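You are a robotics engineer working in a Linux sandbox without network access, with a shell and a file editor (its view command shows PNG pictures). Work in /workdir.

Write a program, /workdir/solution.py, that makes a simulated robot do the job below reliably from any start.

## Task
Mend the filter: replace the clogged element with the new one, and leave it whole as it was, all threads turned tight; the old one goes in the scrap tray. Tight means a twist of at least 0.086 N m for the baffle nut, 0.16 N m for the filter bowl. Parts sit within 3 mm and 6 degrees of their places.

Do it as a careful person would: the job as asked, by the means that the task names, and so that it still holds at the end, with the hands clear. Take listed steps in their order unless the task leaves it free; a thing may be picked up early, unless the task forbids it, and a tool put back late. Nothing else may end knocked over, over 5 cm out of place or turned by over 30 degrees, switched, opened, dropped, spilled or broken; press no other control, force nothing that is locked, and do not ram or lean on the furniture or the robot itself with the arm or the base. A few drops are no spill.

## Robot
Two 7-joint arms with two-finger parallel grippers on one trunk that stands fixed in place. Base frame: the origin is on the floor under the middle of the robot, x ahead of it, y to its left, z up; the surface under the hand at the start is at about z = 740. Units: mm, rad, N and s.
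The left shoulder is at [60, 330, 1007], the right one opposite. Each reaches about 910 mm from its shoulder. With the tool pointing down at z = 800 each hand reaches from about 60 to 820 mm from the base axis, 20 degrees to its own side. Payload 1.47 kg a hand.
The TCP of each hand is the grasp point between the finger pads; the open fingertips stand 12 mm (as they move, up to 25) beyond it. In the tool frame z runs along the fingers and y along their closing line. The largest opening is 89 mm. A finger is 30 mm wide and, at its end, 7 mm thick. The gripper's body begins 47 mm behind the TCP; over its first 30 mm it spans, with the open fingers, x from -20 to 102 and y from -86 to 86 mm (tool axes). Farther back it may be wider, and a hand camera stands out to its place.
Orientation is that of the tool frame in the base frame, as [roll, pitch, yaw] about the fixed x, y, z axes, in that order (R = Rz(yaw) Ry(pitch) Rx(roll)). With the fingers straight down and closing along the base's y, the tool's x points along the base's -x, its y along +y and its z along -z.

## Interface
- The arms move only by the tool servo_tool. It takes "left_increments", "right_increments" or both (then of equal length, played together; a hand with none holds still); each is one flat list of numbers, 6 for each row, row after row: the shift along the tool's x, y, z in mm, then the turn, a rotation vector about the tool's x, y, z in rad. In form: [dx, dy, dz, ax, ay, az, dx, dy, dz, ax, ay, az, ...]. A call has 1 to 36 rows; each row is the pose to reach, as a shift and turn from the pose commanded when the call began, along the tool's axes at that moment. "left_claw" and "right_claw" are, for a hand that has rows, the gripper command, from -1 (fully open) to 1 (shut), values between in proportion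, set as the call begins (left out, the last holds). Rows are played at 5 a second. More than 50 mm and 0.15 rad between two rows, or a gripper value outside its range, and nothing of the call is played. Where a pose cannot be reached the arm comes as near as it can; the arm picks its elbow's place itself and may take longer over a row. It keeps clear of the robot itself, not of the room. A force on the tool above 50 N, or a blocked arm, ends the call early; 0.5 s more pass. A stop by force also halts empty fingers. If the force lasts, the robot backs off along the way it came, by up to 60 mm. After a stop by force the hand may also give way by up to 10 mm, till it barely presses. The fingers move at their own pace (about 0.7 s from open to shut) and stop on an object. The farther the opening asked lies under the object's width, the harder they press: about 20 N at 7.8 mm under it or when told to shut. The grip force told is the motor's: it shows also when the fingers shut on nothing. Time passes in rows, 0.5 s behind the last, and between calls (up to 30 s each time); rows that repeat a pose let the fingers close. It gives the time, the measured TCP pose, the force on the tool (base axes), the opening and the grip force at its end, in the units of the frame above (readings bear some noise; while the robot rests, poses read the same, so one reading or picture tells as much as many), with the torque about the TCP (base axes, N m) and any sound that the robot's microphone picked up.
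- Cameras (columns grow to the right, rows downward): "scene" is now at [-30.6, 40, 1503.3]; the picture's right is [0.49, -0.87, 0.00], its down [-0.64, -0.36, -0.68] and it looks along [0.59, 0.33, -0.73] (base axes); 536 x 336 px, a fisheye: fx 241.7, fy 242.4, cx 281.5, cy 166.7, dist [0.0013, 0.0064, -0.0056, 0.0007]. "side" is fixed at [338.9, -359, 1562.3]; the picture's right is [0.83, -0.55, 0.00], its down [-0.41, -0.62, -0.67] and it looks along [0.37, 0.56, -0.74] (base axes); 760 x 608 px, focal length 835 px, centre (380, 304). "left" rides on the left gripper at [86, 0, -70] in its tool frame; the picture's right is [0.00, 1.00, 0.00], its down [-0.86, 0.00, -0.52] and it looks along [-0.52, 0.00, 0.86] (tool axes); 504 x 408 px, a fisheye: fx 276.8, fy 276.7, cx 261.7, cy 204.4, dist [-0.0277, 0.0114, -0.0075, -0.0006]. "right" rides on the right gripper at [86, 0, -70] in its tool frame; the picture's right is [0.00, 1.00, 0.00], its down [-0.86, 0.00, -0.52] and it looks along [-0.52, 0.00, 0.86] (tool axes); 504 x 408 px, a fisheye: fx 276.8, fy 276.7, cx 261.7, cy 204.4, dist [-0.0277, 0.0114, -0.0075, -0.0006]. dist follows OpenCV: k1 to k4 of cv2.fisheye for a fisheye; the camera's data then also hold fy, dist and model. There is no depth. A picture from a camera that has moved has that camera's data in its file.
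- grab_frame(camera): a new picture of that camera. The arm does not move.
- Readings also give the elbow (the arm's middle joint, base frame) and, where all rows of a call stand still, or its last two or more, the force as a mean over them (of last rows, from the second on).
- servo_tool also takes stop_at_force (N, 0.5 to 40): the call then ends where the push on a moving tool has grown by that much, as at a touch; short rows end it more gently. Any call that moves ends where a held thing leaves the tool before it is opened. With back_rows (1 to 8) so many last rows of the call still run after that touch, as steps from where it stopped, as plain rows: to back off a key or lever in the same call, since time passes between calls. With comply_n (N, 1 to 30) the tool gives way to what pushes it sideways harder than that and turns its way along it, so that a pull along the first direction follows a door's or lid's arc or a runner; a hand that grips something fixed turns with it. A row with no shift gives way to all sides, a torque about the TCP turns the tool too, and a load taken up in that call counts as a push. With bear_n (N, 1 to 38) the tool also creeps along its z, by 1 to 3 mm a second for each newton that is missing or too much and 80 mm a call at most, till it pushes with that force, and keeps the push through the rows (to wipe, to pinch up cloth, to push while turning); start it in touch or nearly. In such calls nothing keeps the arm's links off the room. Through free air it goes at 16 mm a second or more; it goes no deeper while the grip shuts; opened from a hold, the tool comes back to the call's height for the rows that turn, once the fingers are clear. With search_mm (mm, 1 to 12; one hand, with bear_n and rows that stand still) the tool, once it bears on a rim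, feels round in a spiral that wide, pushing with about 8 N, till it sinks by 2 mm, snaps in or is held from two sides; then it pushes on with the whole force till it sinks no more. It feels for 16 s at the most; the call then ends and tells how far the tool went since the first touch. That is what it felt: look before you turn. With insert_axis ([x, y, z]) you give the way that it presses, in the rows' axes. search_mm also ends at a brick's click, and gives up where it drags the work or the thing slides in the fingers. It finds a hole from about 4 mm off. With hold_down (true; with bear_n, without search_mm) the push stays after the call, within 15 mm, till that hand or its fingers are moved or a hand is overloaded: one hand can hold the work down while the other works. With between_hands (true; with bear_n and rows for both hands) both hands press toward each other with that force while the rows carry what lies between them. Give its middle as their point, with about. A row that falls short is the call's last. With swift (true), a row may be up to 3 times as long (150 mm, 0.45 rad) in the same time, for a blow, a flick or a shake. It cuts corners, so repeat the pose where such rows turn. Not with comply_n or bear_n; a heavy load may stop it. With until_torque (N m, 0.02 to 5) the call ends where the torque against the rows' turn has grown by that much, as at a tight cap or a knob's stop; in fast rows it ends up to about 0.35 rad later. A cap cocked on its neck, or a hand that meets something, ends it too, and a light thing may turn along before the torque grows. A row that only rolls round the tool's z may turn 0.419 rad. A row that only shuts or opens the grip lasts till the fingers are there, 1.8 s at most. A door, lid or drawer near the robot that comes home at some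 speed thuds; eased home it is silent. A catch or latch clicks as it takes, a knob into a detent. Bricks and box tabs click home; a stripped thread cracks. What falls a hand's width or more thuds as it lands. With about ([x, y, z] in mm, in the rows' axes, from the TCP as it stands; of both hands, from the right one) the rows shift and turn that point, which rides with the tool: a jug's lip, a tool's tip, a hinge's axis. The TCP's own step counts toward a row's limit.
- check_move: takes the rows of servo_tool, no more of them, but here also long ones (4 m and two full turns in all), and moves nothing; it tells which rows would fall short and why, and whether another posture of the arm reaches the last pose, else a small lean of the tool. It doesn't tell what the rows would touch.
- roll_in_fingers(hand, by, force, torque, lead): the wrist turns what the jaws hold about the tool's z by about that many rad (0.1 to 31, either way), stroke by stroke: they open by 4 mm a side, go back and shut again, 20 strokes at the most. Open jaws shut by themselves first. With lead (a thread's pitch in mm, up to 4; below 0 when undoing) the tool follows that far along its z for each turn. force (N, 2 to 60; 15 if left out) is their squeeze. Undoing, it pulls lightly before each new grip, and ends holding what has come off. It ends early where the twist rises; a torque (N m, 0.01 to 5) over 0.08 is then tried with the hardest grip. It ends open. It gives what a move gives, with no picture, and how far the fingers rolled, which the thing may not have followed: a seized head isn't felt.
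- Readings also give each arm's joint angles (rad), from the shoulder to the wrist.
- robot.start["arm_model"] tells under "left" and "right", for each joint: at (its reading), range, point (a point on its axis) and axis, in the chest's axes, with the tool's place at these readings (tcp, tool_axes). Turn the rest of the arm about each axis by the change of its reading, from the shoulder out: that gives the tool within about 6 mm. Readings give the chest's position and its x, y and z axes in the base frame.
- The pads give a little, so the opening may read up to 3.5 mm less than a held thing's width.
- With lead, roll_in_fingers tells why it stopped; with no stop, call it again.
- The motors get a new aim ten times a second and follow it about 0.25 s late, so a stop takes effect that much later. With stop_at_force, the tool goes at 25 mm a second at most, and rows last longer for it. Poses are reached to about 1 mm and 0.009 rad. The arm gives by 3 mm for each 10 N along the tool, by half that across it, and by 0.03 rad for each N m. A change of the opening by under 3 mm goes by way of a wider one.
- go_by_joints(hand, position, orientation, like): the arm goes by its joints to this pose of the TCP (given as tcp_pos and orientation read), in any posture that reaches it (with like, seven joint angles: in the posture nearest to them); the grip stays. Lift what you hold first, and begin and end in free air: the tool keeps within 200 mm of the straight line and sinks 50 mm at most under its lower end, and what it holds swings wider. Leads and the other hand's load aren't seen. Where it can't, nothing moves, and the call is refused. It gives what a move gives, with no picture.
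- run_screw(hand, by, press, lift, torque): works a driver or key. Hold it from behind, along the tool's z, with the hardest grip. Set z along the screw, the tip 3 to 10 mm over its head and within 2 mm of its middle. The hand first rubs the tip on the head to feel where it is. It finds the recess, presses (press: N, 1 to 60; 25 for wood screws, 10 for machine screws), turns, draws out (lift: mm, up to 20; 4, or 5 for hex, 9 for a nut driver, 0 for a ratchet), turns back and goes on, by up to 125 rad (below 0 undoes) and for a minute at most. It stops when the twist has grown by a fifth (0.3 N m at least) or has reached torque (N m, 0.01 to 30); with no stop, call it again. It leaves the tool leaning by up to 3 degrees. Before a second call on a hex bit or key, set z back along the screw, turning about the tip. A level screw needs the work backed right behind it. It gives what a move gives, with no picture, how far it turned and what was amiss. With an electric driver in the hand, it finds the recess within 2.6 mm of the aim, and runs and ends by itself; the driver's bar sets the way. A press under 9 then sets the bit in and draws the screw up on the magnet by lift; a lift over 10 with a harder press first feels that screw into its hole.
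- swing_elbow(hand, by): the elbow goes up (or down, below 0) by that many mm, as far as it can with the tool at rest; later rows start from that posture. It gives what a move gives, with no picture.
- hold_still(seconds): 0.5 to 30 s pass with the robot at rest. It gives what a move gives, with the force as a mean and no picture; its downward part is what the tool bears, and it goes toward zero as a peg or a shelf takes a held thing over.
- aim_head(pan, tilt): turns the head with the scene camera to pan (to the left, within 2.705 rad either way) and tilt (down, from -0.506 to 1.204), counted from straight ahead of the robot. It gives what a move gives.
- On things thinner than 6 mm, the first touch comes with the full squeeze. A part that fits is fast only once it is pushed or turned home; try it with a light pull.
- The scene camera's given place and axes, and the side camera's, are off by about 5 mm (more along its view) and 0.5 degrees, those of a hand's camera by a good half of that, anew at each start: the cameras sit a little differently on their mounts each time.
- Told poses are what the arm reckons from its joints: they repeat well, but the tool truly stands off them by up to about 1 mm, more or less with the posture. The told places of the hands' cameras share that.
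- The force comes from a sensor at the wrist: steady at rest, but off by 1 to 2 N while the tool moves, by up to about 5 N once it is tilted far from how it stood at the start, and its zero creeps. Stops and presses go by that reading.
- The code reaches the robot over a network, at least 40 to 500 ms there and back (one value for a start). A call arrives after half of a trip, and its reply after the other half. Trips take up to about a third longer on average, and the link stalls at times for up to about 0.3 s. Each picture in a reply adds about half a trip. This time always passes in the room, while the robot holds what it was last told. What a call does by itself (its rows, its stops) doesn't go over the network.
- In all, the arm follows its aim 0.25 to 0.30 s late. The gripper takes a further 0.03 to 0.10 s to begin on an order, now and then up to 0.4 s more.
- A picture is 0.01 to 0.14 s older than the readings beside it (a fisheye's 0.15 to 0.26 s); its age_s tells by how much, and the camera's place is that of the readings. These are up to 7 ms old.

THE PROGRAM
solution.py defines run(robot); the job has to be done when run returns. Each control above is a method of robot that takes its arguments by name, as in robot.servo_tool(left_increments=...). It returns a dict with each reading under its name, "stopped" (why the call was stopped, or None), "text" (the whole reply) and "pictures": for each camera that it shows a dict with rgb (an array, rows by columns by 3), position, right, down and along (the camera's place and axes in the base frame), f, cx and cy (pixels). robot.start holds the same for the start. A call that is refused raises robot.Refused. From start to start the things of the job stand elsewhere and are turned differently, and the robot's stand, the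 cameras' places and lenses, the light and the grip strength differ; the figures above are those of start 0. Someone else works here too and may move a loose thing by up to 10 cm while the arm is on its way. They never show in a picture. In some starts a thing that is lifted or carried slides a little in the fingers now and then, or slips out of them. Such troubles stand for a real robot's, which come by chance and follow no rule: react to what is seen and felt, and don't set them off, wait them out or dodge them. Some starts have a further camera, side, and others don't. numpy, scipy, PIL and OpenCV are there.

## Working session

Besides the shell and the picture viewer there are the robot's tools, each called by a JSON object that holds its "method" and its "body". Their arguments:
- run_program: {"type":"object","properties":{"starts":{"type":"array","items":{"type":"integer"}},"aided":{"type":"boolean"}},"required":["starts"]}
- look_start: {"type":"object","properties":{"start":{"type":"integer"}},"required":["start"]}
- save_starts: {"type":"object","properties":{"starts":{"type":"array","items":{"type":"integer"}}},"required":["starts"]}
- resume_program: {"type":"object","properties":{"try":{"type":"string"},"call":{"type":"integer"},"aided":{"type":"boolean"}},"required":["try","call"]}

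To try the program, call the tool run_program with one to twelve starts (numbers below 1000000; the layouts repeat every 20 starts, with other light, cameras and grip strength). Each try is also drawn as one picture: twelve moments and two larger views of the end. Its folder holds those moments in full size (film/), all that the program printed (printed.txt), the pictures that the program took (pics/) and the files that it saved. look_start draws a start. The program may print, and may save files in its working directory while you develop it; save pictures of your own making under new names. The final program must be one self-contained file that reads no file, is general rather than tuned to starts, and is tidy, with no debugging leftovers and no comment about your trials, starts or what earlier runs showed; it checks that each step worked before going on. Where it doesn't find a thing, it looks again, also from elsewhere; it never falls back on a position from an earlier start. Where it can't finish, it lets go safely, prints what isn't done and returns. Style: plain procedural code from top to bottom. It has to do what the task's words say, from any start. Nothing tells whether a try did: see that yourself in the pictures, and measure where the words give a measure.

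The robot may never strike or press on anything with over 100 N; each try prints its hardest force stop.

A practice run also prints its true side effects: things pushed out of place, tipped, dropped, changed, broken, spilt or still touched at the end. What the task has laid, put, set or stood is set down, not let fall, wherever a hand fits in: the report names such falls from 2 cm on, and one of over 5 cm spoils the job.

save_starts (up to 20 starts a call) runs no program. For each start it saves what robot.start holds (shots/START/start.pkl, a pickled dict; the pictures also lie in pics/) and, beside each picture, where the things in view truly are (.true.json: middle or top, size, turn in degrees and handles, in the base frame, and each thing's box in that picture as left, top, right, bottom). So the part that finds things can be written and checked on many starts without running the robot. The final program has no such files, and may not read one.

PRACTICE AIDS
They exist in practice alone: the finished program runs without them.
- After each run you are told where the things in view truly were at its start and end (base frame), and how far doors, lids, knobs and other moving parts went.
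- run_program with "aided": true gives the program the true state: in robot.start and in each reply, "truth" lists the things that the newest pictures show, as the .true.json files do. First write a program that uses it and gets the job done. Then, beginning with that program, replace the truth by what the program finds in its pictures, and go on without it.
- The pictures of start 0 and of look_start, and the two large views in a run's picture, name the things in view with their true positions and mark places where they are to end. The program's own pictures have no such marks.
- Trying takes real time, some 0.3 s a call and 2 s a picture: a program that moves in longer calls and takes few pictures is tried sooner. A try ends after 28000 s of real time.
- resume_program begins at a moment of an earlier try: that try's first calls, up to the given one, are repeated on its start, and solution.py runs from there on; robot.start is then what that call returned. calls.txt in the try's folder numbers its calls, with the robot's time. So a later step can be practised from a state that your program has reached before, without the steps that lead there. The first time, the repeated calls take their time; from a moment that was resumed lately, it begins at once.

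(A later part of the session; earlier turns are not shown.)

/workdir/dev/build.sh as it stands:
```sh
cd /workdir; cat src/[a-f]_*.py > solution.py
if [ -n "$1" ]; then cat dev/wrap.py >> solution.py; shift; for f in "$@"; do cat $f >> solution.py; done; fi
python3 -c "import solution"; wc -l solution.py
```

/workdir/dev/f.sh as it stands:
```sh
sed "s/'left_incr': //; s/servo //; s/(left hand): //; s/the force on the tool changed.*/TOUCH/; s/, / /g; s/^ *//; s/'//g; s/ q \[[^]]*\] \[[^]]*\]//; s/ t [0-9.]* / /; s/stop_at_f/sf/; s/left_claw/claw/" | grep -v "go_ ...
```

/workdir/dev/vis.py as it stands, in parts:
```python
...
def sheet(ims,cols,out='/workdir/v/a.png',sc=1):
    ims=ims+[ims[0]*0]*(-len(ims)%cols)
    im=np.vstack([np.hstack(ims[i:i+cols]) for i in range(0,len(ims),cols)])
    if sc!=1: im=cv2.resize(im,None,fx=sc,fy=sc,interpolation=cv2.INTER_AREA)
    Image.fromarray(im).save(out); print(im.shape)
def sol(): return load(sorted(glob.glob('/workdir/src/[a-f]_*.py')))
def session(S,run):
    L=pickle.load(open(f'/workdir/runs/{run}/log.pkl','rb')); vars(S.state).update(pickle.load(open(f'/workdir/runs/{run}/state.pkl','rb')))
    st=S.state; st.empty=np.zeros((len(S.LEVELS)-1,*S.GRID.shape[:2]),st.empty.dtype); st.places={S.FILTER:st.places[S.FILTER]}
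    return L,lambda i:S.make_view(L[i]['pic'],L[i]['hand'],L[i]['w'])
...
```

{"method": "run_program", "body": {"starts": [836,830,827,835], "aided": true}}

```text
start 836: the program ran to its end; ended at 1310 s after 621 calls; force stops 0; side effects: none; picture: runs/042_start836/film.png
truly, at the start (base frame, mm): new element middle [388.0, 67.0, 757.0], turned -114.0 degrees; baffle nut middle [448.0, 90.0, 827.0], turned -90.0 degrees; filter bowl middle [448.0, 90.0, 828.0], turned -90.0 degrees; clogged element middle [448.0, 90.0, 801.0], turned -90.0 degrees; scrap tray top [521.0, 223.0, 744.0], turned -97.0 degrees; cavity plate middle [523.0, -113.0, 751.0], turned -90.0 degrees; core plate middle [408.0, -113.0, 749.0], turned -90.0 degrees; spares tray middle [378.0, 250.0, 746.0], turned -90.0 degrees; ejector plate middle [293.0, -123.0, 772.0], turned -90.0 degrees; scrap tray middle [521.0, 223.0, 755.0], turned -97.0 degrees
truly, at the end (base frame, mm): new element middle [448.0, 91.0, 801.0], turned 9.0 degrees; baffle nut middle [448.0, 90.0, 827.0], turned -92.0 degrees; filter bowl middle [448.0, 90.0, 828.0], turned 154.0 degrees; clogged element middle [521.0, 223.0, 761.0], turned -50.0 degrees; scrap tray top [521.0, 223.0, 744.0], turned -97.0 degrees; scrap tray middle [521.0, 223.0, 755.0], turned -97.0 degrees; spares tray middle [378.0, 250.0, 746.0], turned -90.0 degrees; core plate middle [408.0, -113.0, 749.0], turned -90.0 degrees; cavity plate middle [523.0, -113.0, 751.0], turned -90.0 degrees; ejector plate middle [293.0, -123.0, 772.0], turned -90.0 degrees; spacer block middle [293.0, -523.0, 757.0], turned -90.0 degrees; leaflet middle [760.0, 244.0, 873.0], turned -87.0 degrees; spacer block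 middle [293.0, -593.0, 757.0], turned -90.0 degrees; pin holder middle [508.0, -583.0, 754.0], turned -90.0 degrees
['The baffle nut is tight at 0.18 N m.', 'The filter bowl is tight at 0.27 N m.', 'The filter is mended.'] calls 621 pics 73 {'out': 363, 'F': 6, 'dq': 0.21} 0.61 -0.0 
  DROP(filter  #74) heard: thud recover(filter bowl slipped out of the finge) None find(filt err1 tilt91/92) -0.3 0.13 
  DROP(new ele #209) heard: thud recover(new element slipped out of the finge) None find(new  err1 tilt90/90) lean1.37 find(new  err1 tilt0/0) 0.23 FAIL close_on find(baff err0 tilt0/0) 
  DROP(baffle  #339) heard: thud recover(baffle nut slipped out of the finger) None find(baff err0 tilt110/111) find(baff err0 tilt110/111) lean-1.73 find(baff err0 tilt110/111) lean1.73 find(baff err1 tilt0/0) M0.18 -0.4 lean1.26 find(filt err1 tilt0/0) M0.27 -0.3

start 830: the program ran to its end; ended at 718 s after 384 calls; force stops 0; side effects: none; picture: runs/042_start830/film.png
truly, at the start (base frame, mm): new element middle [437.0, 163.0, 757.0], turned 56.0 degrees; baffle nut middle [498.0, 90.0, 827.0], turned -90.0 degrees; filter bowl middle [498.0, 90.0, 828.0], turned -90.0 degrees; clogged element middle [498.0, 90.0, 801.0], turned -90.0 degrees; scrap tray top [613.0, 197.0, 744.0], turned -110.0 degrees; ejector plate middle [343.0, -123.0, 772.0], turned -90.0 degrees; core plate middle [458.0, -113.0, 749.0], turned -90.0 degrees; spares tray middle [428.0, 250.0, 746.0], turned -90.0 degrees; cavity plate middle [573.0, -113.0, 751.0], turned -90.0 degrees
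truly, at the end (base frame, mm): new element middle [698.0, 502.0, 752.0], turned 50.0 degrees; baffle nut middle [419.0, 56.0, 749.0], turned -69.0 degrees; filter bowl middle [814.0, 76.0, 766.0], turned 96.0 degrees; clogged element middle [612.0, 197.0, 761.0], turned -68.0 degrees; scrap tray top [613.0, 197.0, 744.0], turned -110.0 degrees; scrap tray middle [613.0, 197.0, 755.0], turned -110.0 degrees; spares tray middle [428.0, 250.0, 746.0], turned -90.0 degrees; core plate middle [458.0, -113.0, 749.0], turned -90.0 degrees; cavity plate middle [573.0, -113.0, 751.0], turned -90.0 degrees; spacer block middle [343.0, -523.0, 757.0], turned -90.0 degrees; ejector plate middle [343.0, -123.0, 772.0], turned -90.0 degrees; leaflet middle [808.0, 316.0, 873.0], turned -92.0 degrees; spacer block middle [343.0, -593.0, 757.0], turned -90.0 degrees
['Stopped: the new element is nowhere to be seen. Not done: install the new element, install the baffle nut, install the filter bowl'] calls 384 pics 78 {'out': 413, 'F': 6, 'dq': 0.09} -0.29 0.1 
  DROP(filter  #64) heard: thud recover(filter bowl slipped out of the finge) None find(filt err73 tilt91/92) -0.3 
  DROP(baffle  #233) recover(baffle nut slipped out of the finger) None find(baff err0 tilt0/0) 0.23 
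  DROP(new ele #284) heard: thud recover(new element slipped out of the finge) None

start 827: the program ran to its end; ended at 922 s after 468 calls; force stops 0; side effects: none; picture: runs/042_start827/film.png
truly, at the start (base frame, mm): new element middle [376.0, 23.0, 757.0], turned 68.0 degrees; baffle nut middle [498.0, -10.0, 827.0], turned -90.0 degrees; filter bowl middle [498.0, -10.0, 828.0], turned -90.0 degrees; clogged element middle [498.0, -10.0, 801.0], turned -90.0 degrees; scrap tray top [594.0, 158.0, 744.0], turned -120.0 degrees; ejector plate middle [343.0, -223.0, 772.0], turned -90.0 degrees; core plate middle [458.0, -213.0, 749.0], turned -90.0 degrees; cavity plate middle [573.0, -213.0, 751.0], turned -90.0 degrees; spares tray middle [428.0, 150.0, 746.0], turned -90.0 degrees; scrap tray middle [594.0, 158.0, 755.0], turned -120.0 degrees
truly, at the end (base frame, mm): new element middle [498.0, -10.0, 801.0], turned 75.0 degrees; baffle nut middle [498.0, -10.0, 827.0], turned 8.0 degrees; filter bowl middle [498.0, -10.0, 828.0], turned 142.0 degrees; clogged element middle [596.0, 162.0, 756.0], turned -21.0 degrees; scrap tray top [595.0, 158.0, 744.0], turned -120.0 degrees; spares tray middle [428.0, 150.0, 746.0], turned -90.0 degrees; scrap tray middle [595.0, 158.0, 755.0], turned -120.0 degrees; core plate middle [458.0, -213.0, 749.0], turned -90.0 degrees; cavity plate middle [573.0, -213.0, 751.0], turned -90.0 degrees; ejector plate middle [343.0, -223.0, 772.0], turned -90.0 degrees; leaflet middle [812.0, 221.0, 873.0], turned -88.0 degrees; spacer block middle [343.0, -623.0, 757.0], turned -90.0 degrees
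['The baffle nut is tight at 0.19 N m.', 'The filter bowl is tight at 0.26 N m.', 'The filter is mended.'] calls 468 pics 48 {'out': 459, 'F': 6, 'dq': 0.64} 0.61 -0.1 -0.2 0.23 
  DROP(clogged #160) heard: thud recover(clogged element slipped out of the f) None find(clog err1 tilt90/90) lean-1.37 
  DROP(new ele #218) heard: thud recover(new element slipped out of the finge) None find(new  err0 tilt90/90) lean1.37 find(new  err0 tilt0/0) -0.07 
  DROP(baffle  #306) heard: thud recover(baffle nut slipped out of the finger) None find(baff err0 tilt0/0) M0.19 -0.5 
  DROP(filter  #403) heard: thud recover(filter bowl slipped out of the finge) None find(filt err0 tilt0/0) M0.26 0.1

start 835: the program ran to its end; ended at 1718 s after 793 calls; force stops 0; side effects: none; picture: runs/042_start835/film.png
truly, at the start (base frame, mm): new element middle [356.0, 351.0, 757.0], turned 63.0 degrees; baffle nut middle [448.0, 90.0, 827.0], turned -90.0 degrees; filter bowl middle [448.0, 90.0, 828.0], turned -90.0 degrees; clogged element middle [448.0, 90.0, 801.0], turned -90.0 degrees; scrap tray top [501.0, 281.0, 744.0], turned -94.0 degrees; spares tray middle [378.0, 250.0, 746.0], turned -90.0 degrees; scrap tray middle [501.0, 281.0, 755.0], turned -94.0 degrees; core plate middle [408.0, -113.0, 749.0], turned -90.0 degrees; ejector plate middle [293.0, -123.0, 772.0], turned -90.0 degrees; cavity plate middle [523.0, -113.0, 751.0], turned -90.0 degrees
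truly, at the end (base frame, mm): new element middle [449.0, 90.0, 801.0], turned -73.0 degrees; baffle nut middle [448.0, 90.0, 827.0], turned 34.0 degrees; filter bowl middle [448.0, 90.0, 828.0], turned 15.0 degrees; clogged element middle [500.0, 279.0, 761.0], turned 124.0 degrees; scrap tray top [501.0, 281.0, 744.0], turned -94.0 degrees; spares tray middle [378.0, 250.0, 746.0], turned -90.0 degrees; scrap tray middle [501.0, 281.0, 755.0], turned -94.0 degrees; core plate middle [408.0, -113.0, 749.0], turned -90.0 degrees; cavity plate middle [523.0, -112.0, 751.0], turned -90.0 degrees; ejector plate middle [293.0, -123.0, 772.0], turned -90.0 degrees; spacer block middle [293.0, -523.0, 757.0], turned -90.0 degrees; leaflet middle [761.0, 250.0, 873.0], turned -80.0 degrees; spacer block middle [293.0, -593.0, 757.0], turned -90.0 degrees; pin holder middle [508.0, -583.0, 754.0], turned -90.0 degrees
['The baffle nut is tight at 0.23 N m.', 'The filter bowl is tight at 0.28 N m.', 'The filter is mended.'] calls 793 pics 136 {'out': 430, 'F': 7, 'dq': 0.1} 0.21 -0.3 -0.6 0.23 
  DROP(clogged #172) heard: thud recover(clogged element slipped out of the f) None find(clog err1 tilt0/0) lean-0.30 
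  DROP(new ele #230) heard: thud recover(new element slipped out of the finge) None find(new  err3 tilt111/57) moved(new ele) lean1.60 find(new  err1 tilt0/180) 0.23 M0.23 -0.6 
  DROP(filter  #493) recover(filter bowl slipped out of the finge) None find(filt err1 tilt91/92) recover(filter bowl slipped out of the finge) None find(filt err1 tilt91/92) lean1.26 find(filt err0 tilt0/0) M0.28 -0.3
```

```bash
cd /workdir; f=runs/042_start836/log.txt; n=$(grep -n "< close_on False" $f | head -1 | cut -d: -f1); sed -n "$((n-12)),$((n+10))p" $f | sh dev/f.sh 130; echo; f=runs/042_start835/log.txt; n=$(grep -n "> recover" $f | tail -1 | cut -d: -f1); sed -n "$((n-14)),$((n))p" $f | sh dev/f.sh 130;  grep -h -B3 "> close_on" runs/034*/log.txt runs/038*/log.txt | grep "'stop_at_f': 3}" | grep -c "force on the tool"; grep -h -B3 "> close_on" runs/034*/log.txt | grep -c "'stop_at_f': 3}"
```

```text
#313 {[6] claw: 0.15} [560.9 96.4 169.19] y0.86 F [-0.7 0.1 0.6] M 0.0 w 37.6  
#314 PIC 36 [(new [448 91 801] 0) (baf [560 97 749] 0) (fil [584 -42 766] 92) (clo [521 223 761] 0) (scr [521 223 755] 0)]
#315 {[30]} [560.6 96.3 74.99] y0.86 F [-0.4 0.0 0.5] M 0.0 w 37.6  
#316 PIC 37 [(new [448 91 801] 0) (baf [560 97 749] 0) (fil [584 -42 766] 92) (clo [521 223 761] 0) (scr [521 223 755] 0)]
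#317 {[6]} [561.0 95.9 69.99] y0.86 F [-0.5 -0.4 0.3] M 0.0 w 37.6  
#318 {[84] sf: 3} [560.4 95.8 30.69] y0.86 F [-0.4 -0.2 0.5] M 0.01 w 37.6  
#319 {[6] claw: 1.0} [560.1 95.7 30.39] y0.86 F [-0.4 -0.2 0.4] M 0.01 w 0.0  
#320 {[6] claw: 0.15} [560.1 95.7 30.39] y0.86 F [-0.5 -0.5 0.5] M 0.01 w 38.0  
#321 {[36]} [559.8 96.0 169.99] y0.86 F [-0.5 -0.6 0.3] M 0.0 w 38.0  
> find baffle nut [560.5 96.0]
#322 {[24]} [561.1 146.5 229.89] y0.45 F [-0.5 -0.9 0.3] M 0.0 w 38.0  
#323 PIC 38 [(new [448 91 801] 0) (baf [547 34 749] 0) (fil [584 -42 766] 92) (clo [521 223 761] 0) (scr [521 223 755] 0)]
#324 {[54]} [560.7 66.0 229.79] y1.61 F [-0.9 -0.3 -0.2] M 0.0 w 38.0  
#325 PIC 39 [(new [448 91 801] 0) (baf [547 34 749] 0) (fil [584 -42 766] 92) (clo [521 223 761] 0) (scr [521 223 755] 0)]

#616 {[24]} [550.2 -3.2 96.49] y2.64 F [0.8 0.5 0.6] M 0.03 w 69.7  
#617 PIC 97 [(new [449 90 801] 180) (baf [448 90 827] 0) (fil [546 0 766] 92) (clo [500 279 761] 0) (scr [501 281 755] 0)]
> best_fit filter bowl [9] [1] [6]
< best_fit (([544.08 1.21 26.0] ..) 0.62) 1.6
#618 {[6]} [549.1 -1.3 91.09] y2.64 F [0.4 0.6 0.6] M 0.02 w 69.7  
#619 {[120] sf: 3} [549.6 -1.5 45.19] y2.64 F [0.7 1.0 0.9] M 0.04 w 69.7  row 18 TOUCH
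#620 {[6]} [548.6 -2.3 46.19] y2.64 F [0.5 1.0 0.3] M 0.03 w 69.7  
#621 {[6] claw: 1.0} [549.8 -2.4 49.09] y2.65 F [0.0 0.5 5.2] M 0.04 w 49.7  
#622 {[66]} [549.1 -2.5 122.19] y2.65 F [0.5 0.6 1.2] M 0.01 w 0.0 IN [20  0 95] 92 row 9 the held thing left the tool; the comman
> recover the filter bowl slipped out of the fingers
0
38
```

```bash
cd /workdir; sh dev/build.sh; cp solution.py dev/final_v3.py; awk 'length>120' solution.py; python -m pyflakes solution.py 2>&1 | head; diff dev/final_v2.py solution.py | grep '^>'
```

```text
1227 solution.py
python3.13: No module named pyflakes
> class NoWay(Stuck):
>     """The arm cannot get to a pose safely."""
> 
> 
>     """How bad a posture is, in mm: close to the side wall or the trunk, a low wrist, joints near their ends."""
>     trunk = max(0, 150 - np.linalg.norm(np.linspace(*points[[3, 5]], 7) + state.origin - state.chest, axis=1).min())
>     return max(0, over + 25) + 12 * max(0, over) + low + 4 * trunk + 1000 * (cramped + elbow_out)
>     try:
>         for joints in best[:0:-4][::-1]:
>             take_posture(joints)
>     except state.robot.Refused:
>         return max(strains_along(np.array(state.now["left_joint angles"]), route)) < UNSAFE
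>         raise NoWay("the arm has no safe way there")
> def try_travel(goal):
>     """Travel toward the goal as far as is safe. Tells whether the hand got there."""
>     try:
>         travel(goal)
>     except NoWay:
>         return False
>     return True
> 
> 
>     try_travel(np.r_[xy, height, bearing(xy) + turn, 0])
>     """Where a loose thing can be: on the bench, and not inside the filter or something tall behind it."""
>     low = ndimage.minimum_filter(state.empty[-3], 7) | (GRID[..., 0] < state.places[FILTER][0][0])
>     return on_bench() & low & ~under_block(state.places[FILTER], 30, 30)
>             cost = 60 * abs(lean - LEAN_BACK) + 100 * (lean > 0) if rights else 150 + 60 * abs(lean)
>             choices.append((60 * abs(lean) if name == OLD else cost, yaw, lean))
>         if not try_travel(pose):
>             tried += 4 * [pose]
>             continue
>         if glide(pose, 3, stop_at_force=3):
>             glide(at_height(pose, here()[2] + 1))  # a finger has landed on something beside the part
>         if here()[2] < pose[2] + 9 + PARTS[name].radius / 4 and close_on(name):
> def looks_bare(cells):
>     shown, seen = from_above(look(), "bench", 2)
>     return np.mean((seen - shown)[cells] > 0.7) < 0.15
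> 
> 
>         if try_travel(pose * [1, 1, 1, 1, lean < 0]) and looks_bare(spot) and try_travel(pose) and set_down(pose):
>             if abs(lean) < 0.5 and lean == upright_lean:
>                 state.places[name] = np.r_[state.lost_at, part.height / 2], np.eye(3)
>                 still_there(name)
>             return
>     part = PARTS[name]
>         amiss = max(abs(state.now["left_width"] - part.width), abs(state.in_hand[2] - part.hold))
>         if abs(upright_lean) < 0.02 and abs(here()[4]) < 0.05 and amiss < 3:
```

{"method": "run_program", "body": {"starts": [301210,312331,323452,334573,345694,356715,367836,378957,389078,390199], "aided": false}}

```text
start 301210: the program ran to its end; ended at 530 s after 303 calls; force stops 0; side effects: none; picture: runs/043_start301210/film.png
truly, at the start (base frame, mm): new element middle [437.0, 163.0, 757.0], turned 56.0 degrees; baffle nut middle [498.0, 90.0, 827.0], turned -90.0 degrees; filter bowl middle [498.0, 90.0, 828.0], turned -90.0 degrees; clogged element middle [498.0, 90.0, 801.0], turned -90.0 degrees; scrap tray top [613.0, 197.0, 744.0], turned -110.0 degrees; spares tray middle [428.0, 250.0, 746.0], turned -90.0 degrees; ejector plate middle [343.0, -123.0, 772.0], turned -90.0 degrees; core plate middle [458.0, -113.0, 749.0], turned -90.0 degrees; cavity plate middle [573.0, -113.0, 751.0], turned -90.0 degrees; scrap tray middle [613.0, 197.0, 755.0], turned -110.0 degrees
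truly, at the end (base frame, mm): new element middle [192.0, 62.0, 58.0], turned -131.0 degrees; baffle nut middle [385.0, 32.0, 749.0], turned 77.0 degrees; filter bowl middle [618.0, 65.0, 784.0], turned -51.0 degrees; clogged element middle [612.0, 195.0, 761.0], turned -52.0 degrees; scrap tray top [613.0, 197.0, 744.0], turned -110.0 degrees; scrap tray middle [613.0, 197.0, 755.0], turned -110.0 degrees; cavity plate middle [573.0, -113.0, 751.0], turned -90.0 degrees; core plate middle [458.0, -113.0, 749.0], turned -90.0 degrees; leaflet middle [808.0, 316.0, 873.0], turned -92.0 degrees; spares tray middle [428.0, 250.0, 746.0], turned -90.0 degrees; spacer block middle [343.0, -523.0, 757.0], turned -90.0 degrees; ejector plate middle [343.0, -123.0, 772.0], turned -90.0 degrees; spacer block middle [343.0, -593.0, 757.0], turned -90.0 degrees
Trying again: the new element slipped out of the fingers.
Stopped: the arm fell short of its aim. Not done: install the new element, install the baffle nut, install the filter bowl

start 312331: the program ran to its end; ended at 671 s after 341 calls; force stops 0; side effects: none; picture: runs/043_start312331/film.png
truly, at the start (base frame, mm): new element middle [738.0, 93.0, 757.0], turned -97.0 degrees; baffle nut middle [648.0, 90.0, 827.0], turned -90.0 degrees; filter bowl middle [648.0, 90.0, 828.0], turned -90.0 degrees; clogged element middle [648.0, 90.0, 801.0], turned -90.0 degrees; scrap tray top [699.0, 233.0, 744.0], turned -95.0 degrees
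truly, at the end (base frame, mm): new element middle [648.0, 90.0, 801.0], turned 174.0 degrees; baffle nut middle [648.0, 90.0, 827.0], turned 12.0 degrees; filter bowl middle [648.0, 90.0, 828.0], turned 148.0 degrees; clogged element middle [699.0, 232.0, 761.0], turned -57.0 degrees; scrap tray top [699.0, 233.0, 744.0], turned -95.0 degrees; scrap tray middle [699.0, 233.0, 755.0], turned -95.0 degrees; spares tray middle [578.0, 250.0, 746.0], turned -90.0 degrees; core plate middle [608.0, -113.0, 749.0], turned -90.0 degrees; cavity plate middle [723.0, -113.0, 751.0], turned -90.0 degrees; ejector plate middle [493.0, -123.0, 772.0], turned -90.0 degrees; leaflet middle [928.0, 274.0, 873.0], turned -79.0 degrees; spacer block middle [493.0, -523.0, 757.0], turned -90.0 degrees; spacer block middle [493.0, -593.0, 757.0], turned -90.0 degrees
The baffle nut is tight at 0.21 N m.
The filter bowl is tight at 0.28 N m.
The filter is mended.

start 323452: the program ran to its end; ended at 617 s after 308 calls; force stops 0; side effects: none; picture: runs/043_start323452/film.png
truly, at the start (base frame, mm): new element middle [575.0, 368.0, 757.0], turned -15.0 degrees; baffle nut middle [648.0, 90.0, 827.0], turned -90.0 degrees; filter bowl middle [648.0, 90.0, 828.0], turned -90.0 degrees; clogged element middle [648.0, 90.0, 801.0], turned -90.0 degrees; scrap tray top [718.0, 258.0, 744.0], turned -101.0 degrees; ejector plate middle [493.0, -123.0, 772.0], turned -90.0 degrees; core plate middle [608.0, -113.0, 749.0], turned -90.0 degrees; spares tray middle [578.0, 250.0, 746.0], turned -90.0 degrees
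truly, at the end (base frame, mm): new element middle [648.0, 91.0, 801.0], turned -53.0 degrees; baffle nut middle [648.0, 90.0, 827.0], turned 25.0 degrees; filter bowl middle [648.0, 90.0, 828.0], turned 148.0 degrees; clogged element middle [718.0, 256.0, 761.0], turned -52.0 degrees; scrap tray top [718.0, 258.0, 744.0], turned -101.0 degrees; scrap tray middle [718.0, 258.0, 755.0], turned -101.0 degrees; spares tray middle [578.0, 250.0, 746.0], turned -90.0 degrees; core plate middle [608.0, -113.0, 749.0], turned -90.0 degrees; cavity plate middle [723.0, -113.0, 751.0], turned -90.0 degrees; ejector plate middle [493.0, -123.0, 772.0], turned -90.0 degrees; leaflet middle [967.0, 214.0, 873.0], turned -109.0 degrees; spacer block middle [493.0, -523.0, 757.0], turned -90.0 degrees; spacer block middle [493.0, -593.0, 757.0], turned -90.0 degrees
The baffle nut is tight at 0.17 N m.
The filter bowl is tight at 0.25 N m.
The filter is mended.

start 334573: the program ran to its end; ended at 673 s after 327 calls; force stops 0; side effects: none; picture: runs/043_start334573/film.png
truly, at the start (base frame, mm): new element middle [484.0, 364.0, 757.0], turned -124.0 degrees; baffle nut middle [448.0, 40.0, 827.0], turned -90.0 degrees; filter bowl middle [448.0, 40.0, 828.0], turned -90.0 degrees; clogged element middle [448.0, 40.0, 801.0], turned -90.0 degrees; scrap tray top [510.0, 253.0, 744.0], turned -69.0 degrees; cavity plate middle [523.0, -163.0, 751.0], turned -90.0 degrees; core plate middle [408.0, -163.0, 749.0], turned -90.0 degrees; spares tray middle [378.0, 200.0, 746.0], turned -90.0 degrees; ejector plate middle [293.0, -173.0, 772.0], turned -90.0 degrees; scrap tray middle [510.0, 253.0, 755.0], turned -69.0 degrees; leaflet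 middle [747.0, 165.0, 873.0], turned -76.0 degrees
truly, at the end (base frame, mm): new element middle [448.0, 39.0, 801.0], turned -177.0 degrees; baffle nut middle [448.0, 40.0, 827.0], turned 20.0 degrees; filter bowl middle [448.0, 40.0, 828.0], turned 140.0 degrees; clogged element middle [511.0, 252.0, 761.0], turned -40.0 degrees; scrap tray top [510.0, 253.0, 744.0], turned -69.0 degrees; spares tray middle [378.0, 200.0, 746.0], turned -90.0 degrees; core plate middle [408.0, -163.0, 749.0], turned -90.0 degrees; cavity plate middle [523.0, -163.0, 751.0], turned -90.0 degrees; scrap tray middle [510.0, 253.0, 755.0], turned -69.0 degrees; leaflet middle [747.0, 165.0, 873.0], turned -76.0 degrees; ejector plate middle [293.0, -173.0, 772.0], turned -90.0 degrees; spacer block middle [293.0, -573.0, 757.0], turned -90.0 degrees; spacer block middle [293.0, -643.0, 757.0], turned -90.0 degrees
The baffle nut is tight at 0.17 N m.
The filter bowl is tight at 0.25 N m.
The filter is mended.

start 345694: the program ran to its end; ended at 681 s after 333 calls; force stops 0; side effects: none; picture: runs/043_start345694/film.png
truly, at the start (base frame, mm): new element middle [734.0, 99.0, 757.0], turned 127.0 degrees; baffle nut middle [598.0, -10.0, 827.0], turned -90.0 degrees; filter bowl middle [598.0, -10.0, 828.0], turned -90.0 degrees; clogged element middle [598.0, -10.0, 801.0], turned -90.0 degrees; scrap tray top [467.0, -46.0, 744.0], turned -172.0 degrees; spares tray middle [528.0, 150.0, 746.0], turned -90.0 degrees; scrap tray middle [467.0, -46.0, 755.0], turned -172.0 degrees; ejector plate middle [443.0, -223.0, 772.0], turned -90.0 degrees; core plate middle [558.0, -213.0, 749.0], turned -90.0 degrees
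truly, at the end (base frame, mm): new element middle [598.0, -10.0, 801.0], turned 135.0 degrees; baffle nut middle [598.0, -10.0, 827.0], turned 16.0 degrees; filter bowl middle [598.0, -10.0, 828.0], turned 133.0 degrees; clogged element middle [468.0, -44.0, 761.0], turned -31.0 degrees; scrap tray top [467.0, -46.0, 744.0], turned -172.0 degrees; scrap tray middle [467.0, -46.0, 755.0], turned -172.0 degrees; spares tray middle [528.0, 150.0, 746.0], turned -90.0 degrees; core plate middle [558.0, -213.0, 749.0], turned -90.0 degrees; cavity plate middle [673.0, -213.0, 751.0], turned -90.0 degrees; ejector plate middle [443.0, -223.0, 772.0], turned -90.0 degrees; leaflet middle [944.0, 205.0, 873.0], turned -82.0 degrees; spacer block middle [443.0, -623.0, 757.0], turned -90.0 degrees
The baffle nut is tight at 0.17 N m.
The filter bowl is tight at 0.26 N m.
The filter is mended.

start 356715: the program ran to its end; ended at 163 s after 94 calls; force stops 0; side effects: none; picture: runs/043_start356715/film.png
truly, at the start (base frame, mm): new element middle [356.0, 351.0, 757.0], turned 63.0 degrees; baffle nut middle [448.0, 90.0, 827.0], turned -90.0 degrees; filter bowl middle [448.0, 90.0, 828.0], turned -90.0 degrees; clogged element middle [448.0, 90.0, 801.0], turned -90.0 degrees; scrap tray top [501.0, 282.0, 744.0], turned -94.0 degrees; spares tray middle [378.0, 250.0, 746.0], turned -90.0 degrees; core plate middle [408.0, -113.0, 749.0], turned -90.0 degrees; scrap tray middle [501.0, 282.0, 755.0], turned -94.0 degrees; ejector plate middle [293.0, -123.0, 772.0], turned -90.0 degrees; cavity plate middle [523.0, -113.0, 751.0], turned -90.0 degrees
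truly, at the end (base frame, mm): new element middle [356.0, 351.0, 757.0], turned 63.0 degrees; baffle nut middle [448.0, 90.0, 827.0], turned -90.0 degrees; filter bowl middle [448.0, 90.0, 828.0], turned -90.0 degrees; clogged element middle [448.0, 90.0, 801.0], turned -90.0 degrees; scrap tray top [501.0, 282.0, 744.0], turned -94.0 degrees; core plate middle [408.0, -113.0, 749.0], turned -90.0 degrees; ejector plate middle [293.0, -123.0, 772.0], turned -90.0 degrees; cavity plate middle [523.0, -113.0, 751.0], turned -90.0 degrees; spacer block middle [293.0, -523.0, 757.0], turned -90.0 degrees; spacer block middle [293.0, -593.0, 757.0], turned -90.0 degrees; pin holder middle [508.0, -583.0, 754.0], turned -90.0 degrees; leaflet middle [787.0, -348.0, 873.0], turned -90.0 degrees
Stopped: the scrap tray is nowhere to be seen. Not done: remove the filter bowl, remove the baffle nut, discard the clogged element, install the new element, install the baffle nut, install the filter bowl
The hand could not be taken clear: the arm has no safe way there.

start 367836: the program ran to its end; ended at 629 s after 334 calls; force stops 0; side effects: none; picture: runs/043_start367836/film.png
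truly, at the start (base frame, mm): new element middle [388.0, 67.0, 757.0], turned -114.0 degrees; baffle nut middle [448.0, 90.0, 827.0], turned -90.0 degrees; filter bowl middle [448.0, 90.0, 828.0], turned -90.0 degrees; clogged element middle [448.0, 90.0, 801.0], turned -90.0 degrees; scrap tray top [521.0, 223.0, 744.0], turned -97.0 degrees; spares tray middle [378.0, 250.0, 746.0], turned -90.0 degrees; scrap tray middle [521.0, 223.0, 755.0], turned -97.0 degrees; ejector plate middle [293.0, -123.0, 772.0], turned -90.0 degrees; core plate middle [408.0, -113.0, 749.0], turned -90.0 degrees; leaflet middle [732.0, 247.0, 873.0], turned -94.0 degrees
truly, at the end (base frame, mm): new element middle [448.0, 90.0, 801.0], turned -96.0 degrees; baffle nut middle [448.0, 90.0, 827.0], turned 28.0 degrees; filter bowl middle [448.0, 90.0, 828.0], turned -168.0 degrees; clogged element middle [521.0, 223.0, 761.0], turned -37.0 degrees; scrap tray top [521.0, 223.0, 744.0], turned -97.0 degrees; scrap tray middle [521.0, 223.0, 755.0], turned -97.0 degrees; spares tray middle [378.0, 250.0, 746.0], turned -90.0 degrees; core plate middle [408.0, -113.0, 749.0], turned -90.0 degrees; cavity plate middle [523.0, -113.0, 751.0], turned -90.0 degrees; ejector plate middle [293.0, -123.0, 772.0], turned -90.0 degrees; leaflet middle [732.0, 247.0, 873.0], turned -94.0 degrees; spacer block middle [293.0, -523.0, 757.0], turned -90.0 degrees; spacer block middle [293.0, -593.0, 757.0], turned -90.0 degrees; pin holder middle [508.0, -583.0, 754.0], turned -90.0 degrees
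The baffle nut is tight at 0.17 N m.
The filter bowl is tight at 0.29 N m.
The filter is mended.

start 378957: the program ran to its end; ended at 606 s after 313 calls; force stops 0; side effects: none; picture: runs/043_start378957/film.png
truly, at the start (base frame, mm): new element middle [553.0, 117.0, 757.0], turned 93.0 degrees; baffle nut middle [648.0, 90.0, 827.0], turned -90.0 degrees; filter bowl middle [648.0, 90.0, 828.0], turned -90.0 degrees; clogged element middle [648.0, 90.0, 801.0], turned -90.0 degrees; scrap tray top [726.0, 236.0, 744.0], turned -102.0 degrees
truly, at the end (base frame, mm): new element middle [648.0, 89.0, 801.0], turned 26.0 degrees; baffle nut middle [648.0, 90.0, 827.0], turned 34.0 degrees; filter bowl middle [648.0, 90.0, 828.0], turned 148.0 degrees; clogged element middle [726.0, 235.0, 761.0], turned 38.0 degrees; scrap tray top [726.0, 236.0, 744.0], turned -102.0 degrees; scrap tray middle [726.0, 236.0, 755.0], turned -102.0 degrees; spares tray middle [578.0, 250.0, 746.0], turned -90.0 degrees; core plate middle [608.0, -113.0, 749.0], turned -90.0 degrees; cavity plate middle [723.0, -113.0, 751.0], turned -90.0 degrees; leaflet middle [948.0, 170.0, 873.0], turned -91.0 degrees; ejector plate middle [493.0, -123.0, 772.0], turned -90.0 degrees; spacer block middle [493.0, -523.0, 757.0], turned -90.0 degrees; spacer block middle [493.0, -593.0, 757.0], turned -90.0 degrees
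The baffle nut is tight at 0.18 N m.
The filter bowl is tight at 0.25 N m.
The filter is mended.

start 389078: the program ran to its end; ended at 674 s after 319 calls; force stops 0; side effects: none; picture: runs/043_start389078/film.png
truly, at the start (base frame, mm): new element middle [433.0, 52.0, 757.0], turned 59.0 degrees; baffle nut middle [548.0, -10.0, 827.0], turned -90.0 degrees; filter bowl middle [548.0, -10.0, 828.0], turned -90.0 degrees; clogged element middle [548.0, -10.0, 801.0], turned -90.0 degrees; scrap tray top [603.0, 207.0, 744.0], turned -78.0 degrees; ejector plate middle [393.0, -223.0, 772.0], turned -90.0 degrees; core plate middle [508.0, -213.0, 749.0], turned -90.0 degrees; spares tray middle [478.0, 150.0, 746.0], turned -90.0 degrees; scrap tray middle [603.0, 207.0, 755.0], turned -78.0 degrees; cavity plate middle [623.0, -213.0, 751.0], turned -90.0 degrees
truly, at the end (base frame, mm): new element middle [549.0, -10.0, 801.0], turned 15.0 degrees; baffle nut middle [548.0, -10.0, 827.0], turned 31.0 degrees; filter bowl middle [548.0, -10.0, 828.0], turned 133.0 degrees; clogged element middle [603.0, 207.0, 761.0], turned -11.0 degrees; scrap tray top [603.0, 207.0, 744.0], turned -78.0 degrees; spares tray middle [478.0, 150.0, 746.0], turned -90.0 degrees; core plate middle [508.0, -213.0, 749.0], turned -90.0 degrees; cavity plate middle [623.0, -213.0, 751.0], turned -90.0 degrees; scrap tray middle [603.0, 207.0, 755.0], turned -78.0 degrees; leaflet middle [840.0, 122.0, 873.0], turned -82.0 degrees; ejector plate middle [393.0, -223.0, 772.0], turned -90.0 degrees; spacer block middle [393.0, -623.0, 757.0], turned -90.0 degrees
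The baffle nut is tight at 0.18 N m.
The filter bowl is tight at 0.30 N m.
The filter is mended.

start 390199: the program ran to its end; ended at 566 s after 300 calls; force stops 0; side effects: none; picture: runs/043_start390199/film.png
truly, at the start (base frame, mm): new element middle [657.0, 56.0, 757.0], turned 88.0 degrees; baffle nut middle [548.0, 40.0, 827.0], turned -90.0 degrees; filter bowl middle [548.0, 40.0, 828.0], turned -90.0 degrees; clogged element middle [548.0, 40.0, 801.0], turned -90.0 degrees; scrap tray top [620.0, 230.0, 744.0], turned -113.0 degrees; spares tray middle [478.0, 200.0, 746.0], turned -90.0 degrees; ejector plate middle [393.0, -173.0, 772.0], turned -90.0 degrees; core plate middle [508.0, -163.0, 749.0], turned -90.0 degrees
truly, at the end (base frame, mm): new element middle [548.0, 40.0, 801.0], turned 48.0 degrees; baffle nut middle [548.0, 40.0, 827.0], turned 96.0 degrees; filter bowl middle [548.0, 40.0, 828.0], turned 147.0 degrees; clogged element middle [620.0, 228.0, 761.0], turned -47.0 degrees; scrap tray top [620.0, 230.0, 744.0], turned -113.0 degrees; spares tray middle [478.0, 200.0, 746.0], turned -90.0 degrees; scrap tray middle [620.0, 230.0, 755.0], turned -113.0 degrees; core plate middle [508.0, -163.0, 749.0], turned -90.0 degrees; cavity plate middle [623.0, -163.0, 751.0], turned -90.0 degrees; ejector plate middle [393.0, -173.0, 772.0], turned -90.0 degrees; leaflet middle [878.0, 133.0, 873.0], turned -94.0 degrees; spacer block middle [393.0, -573.0, 757.0], turned -90.0 degrees; spacer block middle [393.0, -643.0, 757.0], turned -90.0 degrees
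The baffle nut is tight at 0.17 N m.
The filter bowl is tight at 0.25 N m.
The filter is mended.
```

```bash
cd /workdir; sh dev/build.sh dev; ls runs/043_start301210/pics | grep png | tr '\n' ' '; echo; grep -n -B8 -A2 hold_still runs/043_start301210/calls.txt | cut -d- -f2- | tr '\n' ';'; tail -5 runs/043_start301210/calls.txt | tr '\n' ';'; python - <<'E'
import sys; sys.path.insert(0,'dev')
from vis import *
a=sorted(glob.glob('runs/043_start356715/pics/*left.png'))[1:5]; b=sorted(glob.glob('runs/043_start301210/pics/*left.png'))[17:25]
ims=[]
for f in a+b:
    im=np.array(Image.open(f).convert('RGB')); cv2.putText(im,f[14:20]+f[-12:-9],(3,24),0,.8,(255,255,0),2); ims.append(im)
sheet(ims,4,sc=.65)
E
```

```text
1287 solution.py
000_left.png 000_right.png 000_scene.png 000_side.png 011_left.png 014_left.png 018_left.png 021_left.png 026_left.png 028_left.png 031_left.png 033_left.png 086_left.png 094_left.png 190_left.png 198_left.png 212_left.png 214_left.png 221_left.png 226_left.png 228_left.png 249_left.png 251_left.png 254_left.png 257_left.png 259_left.png 261_left.png 266_left.png 268_left.png 270_left.png 273_left.png 275_left.png 278_left.png 281_left.png 283_left.png 285_left.png 293_left.png 295_left.png 297_left.png 302_left.png 304_left.png 307_left.png 312_left.png 315_left.png 317_left.png 322_left.png 326_left.png 330_left.png 334_left.png 336_left.png 339_left.png 345_left.png 
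191 330.2 s grab_frame;192 331.1 s servo_tool;193 334.7 s servo_tool;194 335.7 s servo_tool;195 338.5 s servo_tool;196 339.5 s go_by_joints;197 341.7 s servo_tool;198 343.1 s servo_tool;199:199 347.6 s hold_still;200 348.4 s servo_tool;201 349.8 s servo_tool;299 523.5 s grab_frame;300 526.0 s servo_tool;301 527.2 s servo_tool;302 528.6 s servo_tool;303 529.8 s servo_tool;(796, 1310, 3)
```

View /workdir/v/a.png

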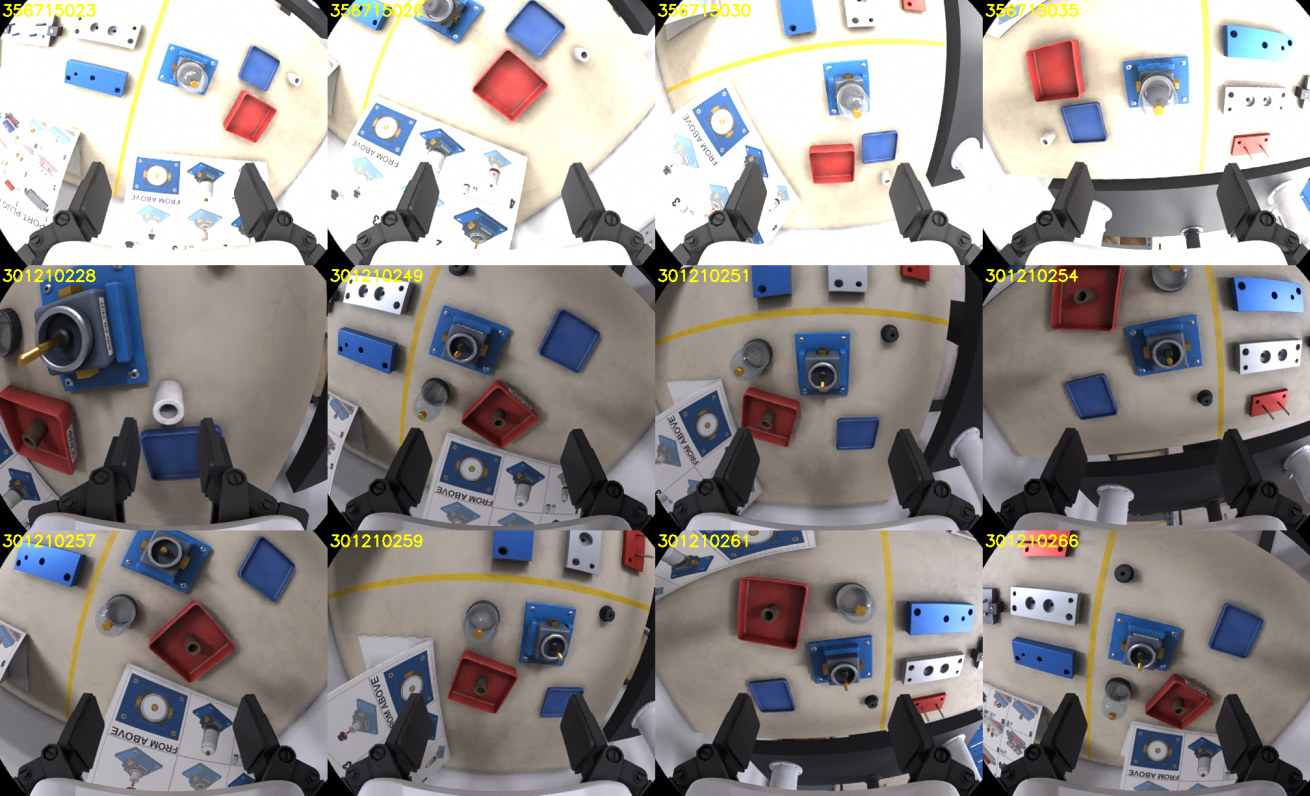

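```bash
cd /workdir; cat > dev/expo.py <<'E'
import sys; sys.path.insert(0,'dev')
from vis import *
S=sol(); seen={}
for f in sorted(glob.glob('runs/*/pics/000_left.png')+glob.glob('shots/*/pics/*left.png')):
    n=f.split('/')[1].split('start')[-1]
    if n in seen: continue
    r=[]
    for c in('left','right','scene'):
        im=np.array(Image.open(f.replace('left',c)).convert('RGB')); r.append(np.percentile(im[10:250,100:-100,1],70))
    seen[n]=r+[np.round((np.array(Image.open(f).convert('RGB'))[10:250,100:-100]>250).mean((0,1)),2).tolist()]
v=sorted(seen.items(),key=lambda x:-x[1][0]); print(len(v),np.percentile([x[1][0] for x in v],[0,5,25,50,75,90,95,100]))
for x in v[:10]+v[-3:]: print(x[0],*x[1])
print(sorted([int(x[1][1]) for x in v])[-10:],sorted([int(x[1][1]) for x in v])[:5])
E
python dev/expo.py
```

```text
149 [101.  122.2 139.  150.  162.  171.2 178.  255. ]
356715 255.0 165.0 218.0 [0.85, 0.81, 0.73]
312 189.0 159.0 159.0 [0.02, 0.02, 0.02]
48 182.0 176.0 173.0 [0.0, 0.0, 0.0]
62 182.0 157.0 183.0 [0.02, 0.01, 0.0]
37 181.0 126.0 139.0 [0.0, 0.0, 0.0]
12 179.0 157.0 171.0 [0.02, 0.02, 0.01]
323452 179.0 166.0 161.0 [0.01, 0.01, 0.01]
646 178.0 177.0 136.0 [0.0, 0.0, 0.0]
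31552 178.0 170.0 180.0 [0.01, 0.01, 0.01]
307 176.0 153.0 181.0 [0.0, 0.0, 0.0]
66 116.0 159.0 166.0 [0.0, 0.0, 0.0]
830 115.0 137.0 142.0 [0.0, 0.0, 0.0]
23 101.0 150.0 151.0 [0.0, 0.0, 0.0]
[177, 177, 178, 179, 179, 180, 180, 182, 187, 192] [90, 113, 114, 116, 122]
```

{"method": "run_program", "body": {"starts": [356715], "aided": true}}

```text
start 356715: the program ran to its end; ended at 181 s after 85 calls; force stops 0; side effects: none; picture: runs/044_start356715/film.png
truly, at the start (base frame, mm): new element middle [356.0, 351.0, 757.0], turned 63.0 degrees; baffle nut middle [448.0, 90.0, 827.0], turned -90.0 degrees; filter bowl middle [448.0, 90.0, 828.0], turned -90.0 degrees; clogged element middle [448.0, 90.0, 801.0], turned -90.0 degrees; scrap tray top [501.0, 282.0, 744.0], turned -94.0 degrees; spares tray middle [378.0, 250.0, 746.0], turned -90.0 degrees; core plate middle [408.0, -113.0, 749.0], turned -90.0 degrees; scrap tray middle [501.0, 282.0, 755.0], turned -94.0 degrees; ejector plate middle [293.0, -123.0, 772.0], turned -90.0 degrees; cavity plate middle [523.0, -113.0, 751.0], turned -90.0 degrees
truly, at the end (base frame, mm): new element middle [356.0, 351.0, 757.0], turned 63.0 degrees; baffle nut middle [448.0, 90.0, 827.0], turned -90.0 degrees; filter bowl middle [448.0, 90.0, 828.0], turned -90.0 degrees; clogged element middle [448.0, 90.0, 801.0], turned -90.0 degrees; scrap tray top [501.0, 282.0, 744.0], turned -94.0 degrees; core plate middle [408.0, -113.0, 749.0], turned -90.0 degrees; cavity plate middle [523.0, -113.0, 751.0], turned -90.0 degrees; ejector plate middle [293.0, -123.0, 772.0], turned -90.0 degrees; spares tray middle [378.0, 250.0, 746.0], turned -90.0 degrees; scrap tray middle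 [501.0, 282.0, 755.0], turned -94.0 degrees; spacer block middle [293.0, -523.0, 757.0], turned -90.0 degrees; spacer block middle [293.0, -593.0, 757.0], turned -90.0 degrees; leaflet middle [757.0, 247.0, 873.0], turned -79.0 degrees; pin holder middle [508.0, -583.0, 754.0], turned -90.0 degrees
['Stopped: the scrap tray is nowhere to be seen. Not done: remove the filter bowl, remove the baffle nut, discard the clogged element, install the new e', 'The hand could not be taken clear: the arm has no safe way there.'] calls 85 pics 38 {'out': 360, 'F': 1, 'dq': 0.18} 0.01
```

```bash
cd /workdir; python - <<'E'
import sys; sys.path.insert(0,'dev')
from vis import *
S=sol(); st=S.state; L,V=session(S,'044_start356715'); print(st.front,st.wall,st.bench,st.places[S.FILTER][0],st.mount,st.origin)
print([ (e['tag'],int(np.median(e['pic']['rgb'][:250]))) for e in L][::4], {k:v for k,v in L[0]['pic'].items() if k not in('rgb','position','right','down','along')})
ims=[np.array(Image.open('runs/044_start356715/pics/000_%s.png'%c).convert('RGB').resize((504,408))) for c in('left','right','scene')]+[L[i]['pic']['rgb'] for i in(1,3,7)]
sheet(ims,3,sc=.9)
E
```

```text
208.0 28.0 [263. 263. 263.] [447.99  89.79   0.  ] [ 1.73 -1.29 -0.56 -0.    0.    0.01] [  0.     0.   740.01]
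[('19', 254), ('33', 253), ('56', 254), ('60', 254), ('64', 254), ('68', 254), ('72', 254), ('76', 254), ('80', 254), ('84', 254)] {'f': 276.8, 'cx': 261.7, 'cy': 204.4, 'fy': 276.7, 'dist': array([-0.03,  0.01, -0.01, -0.  ]), 'model': 'fisheye', 'age_s': 0.228}
(734, 1361, 3)
```

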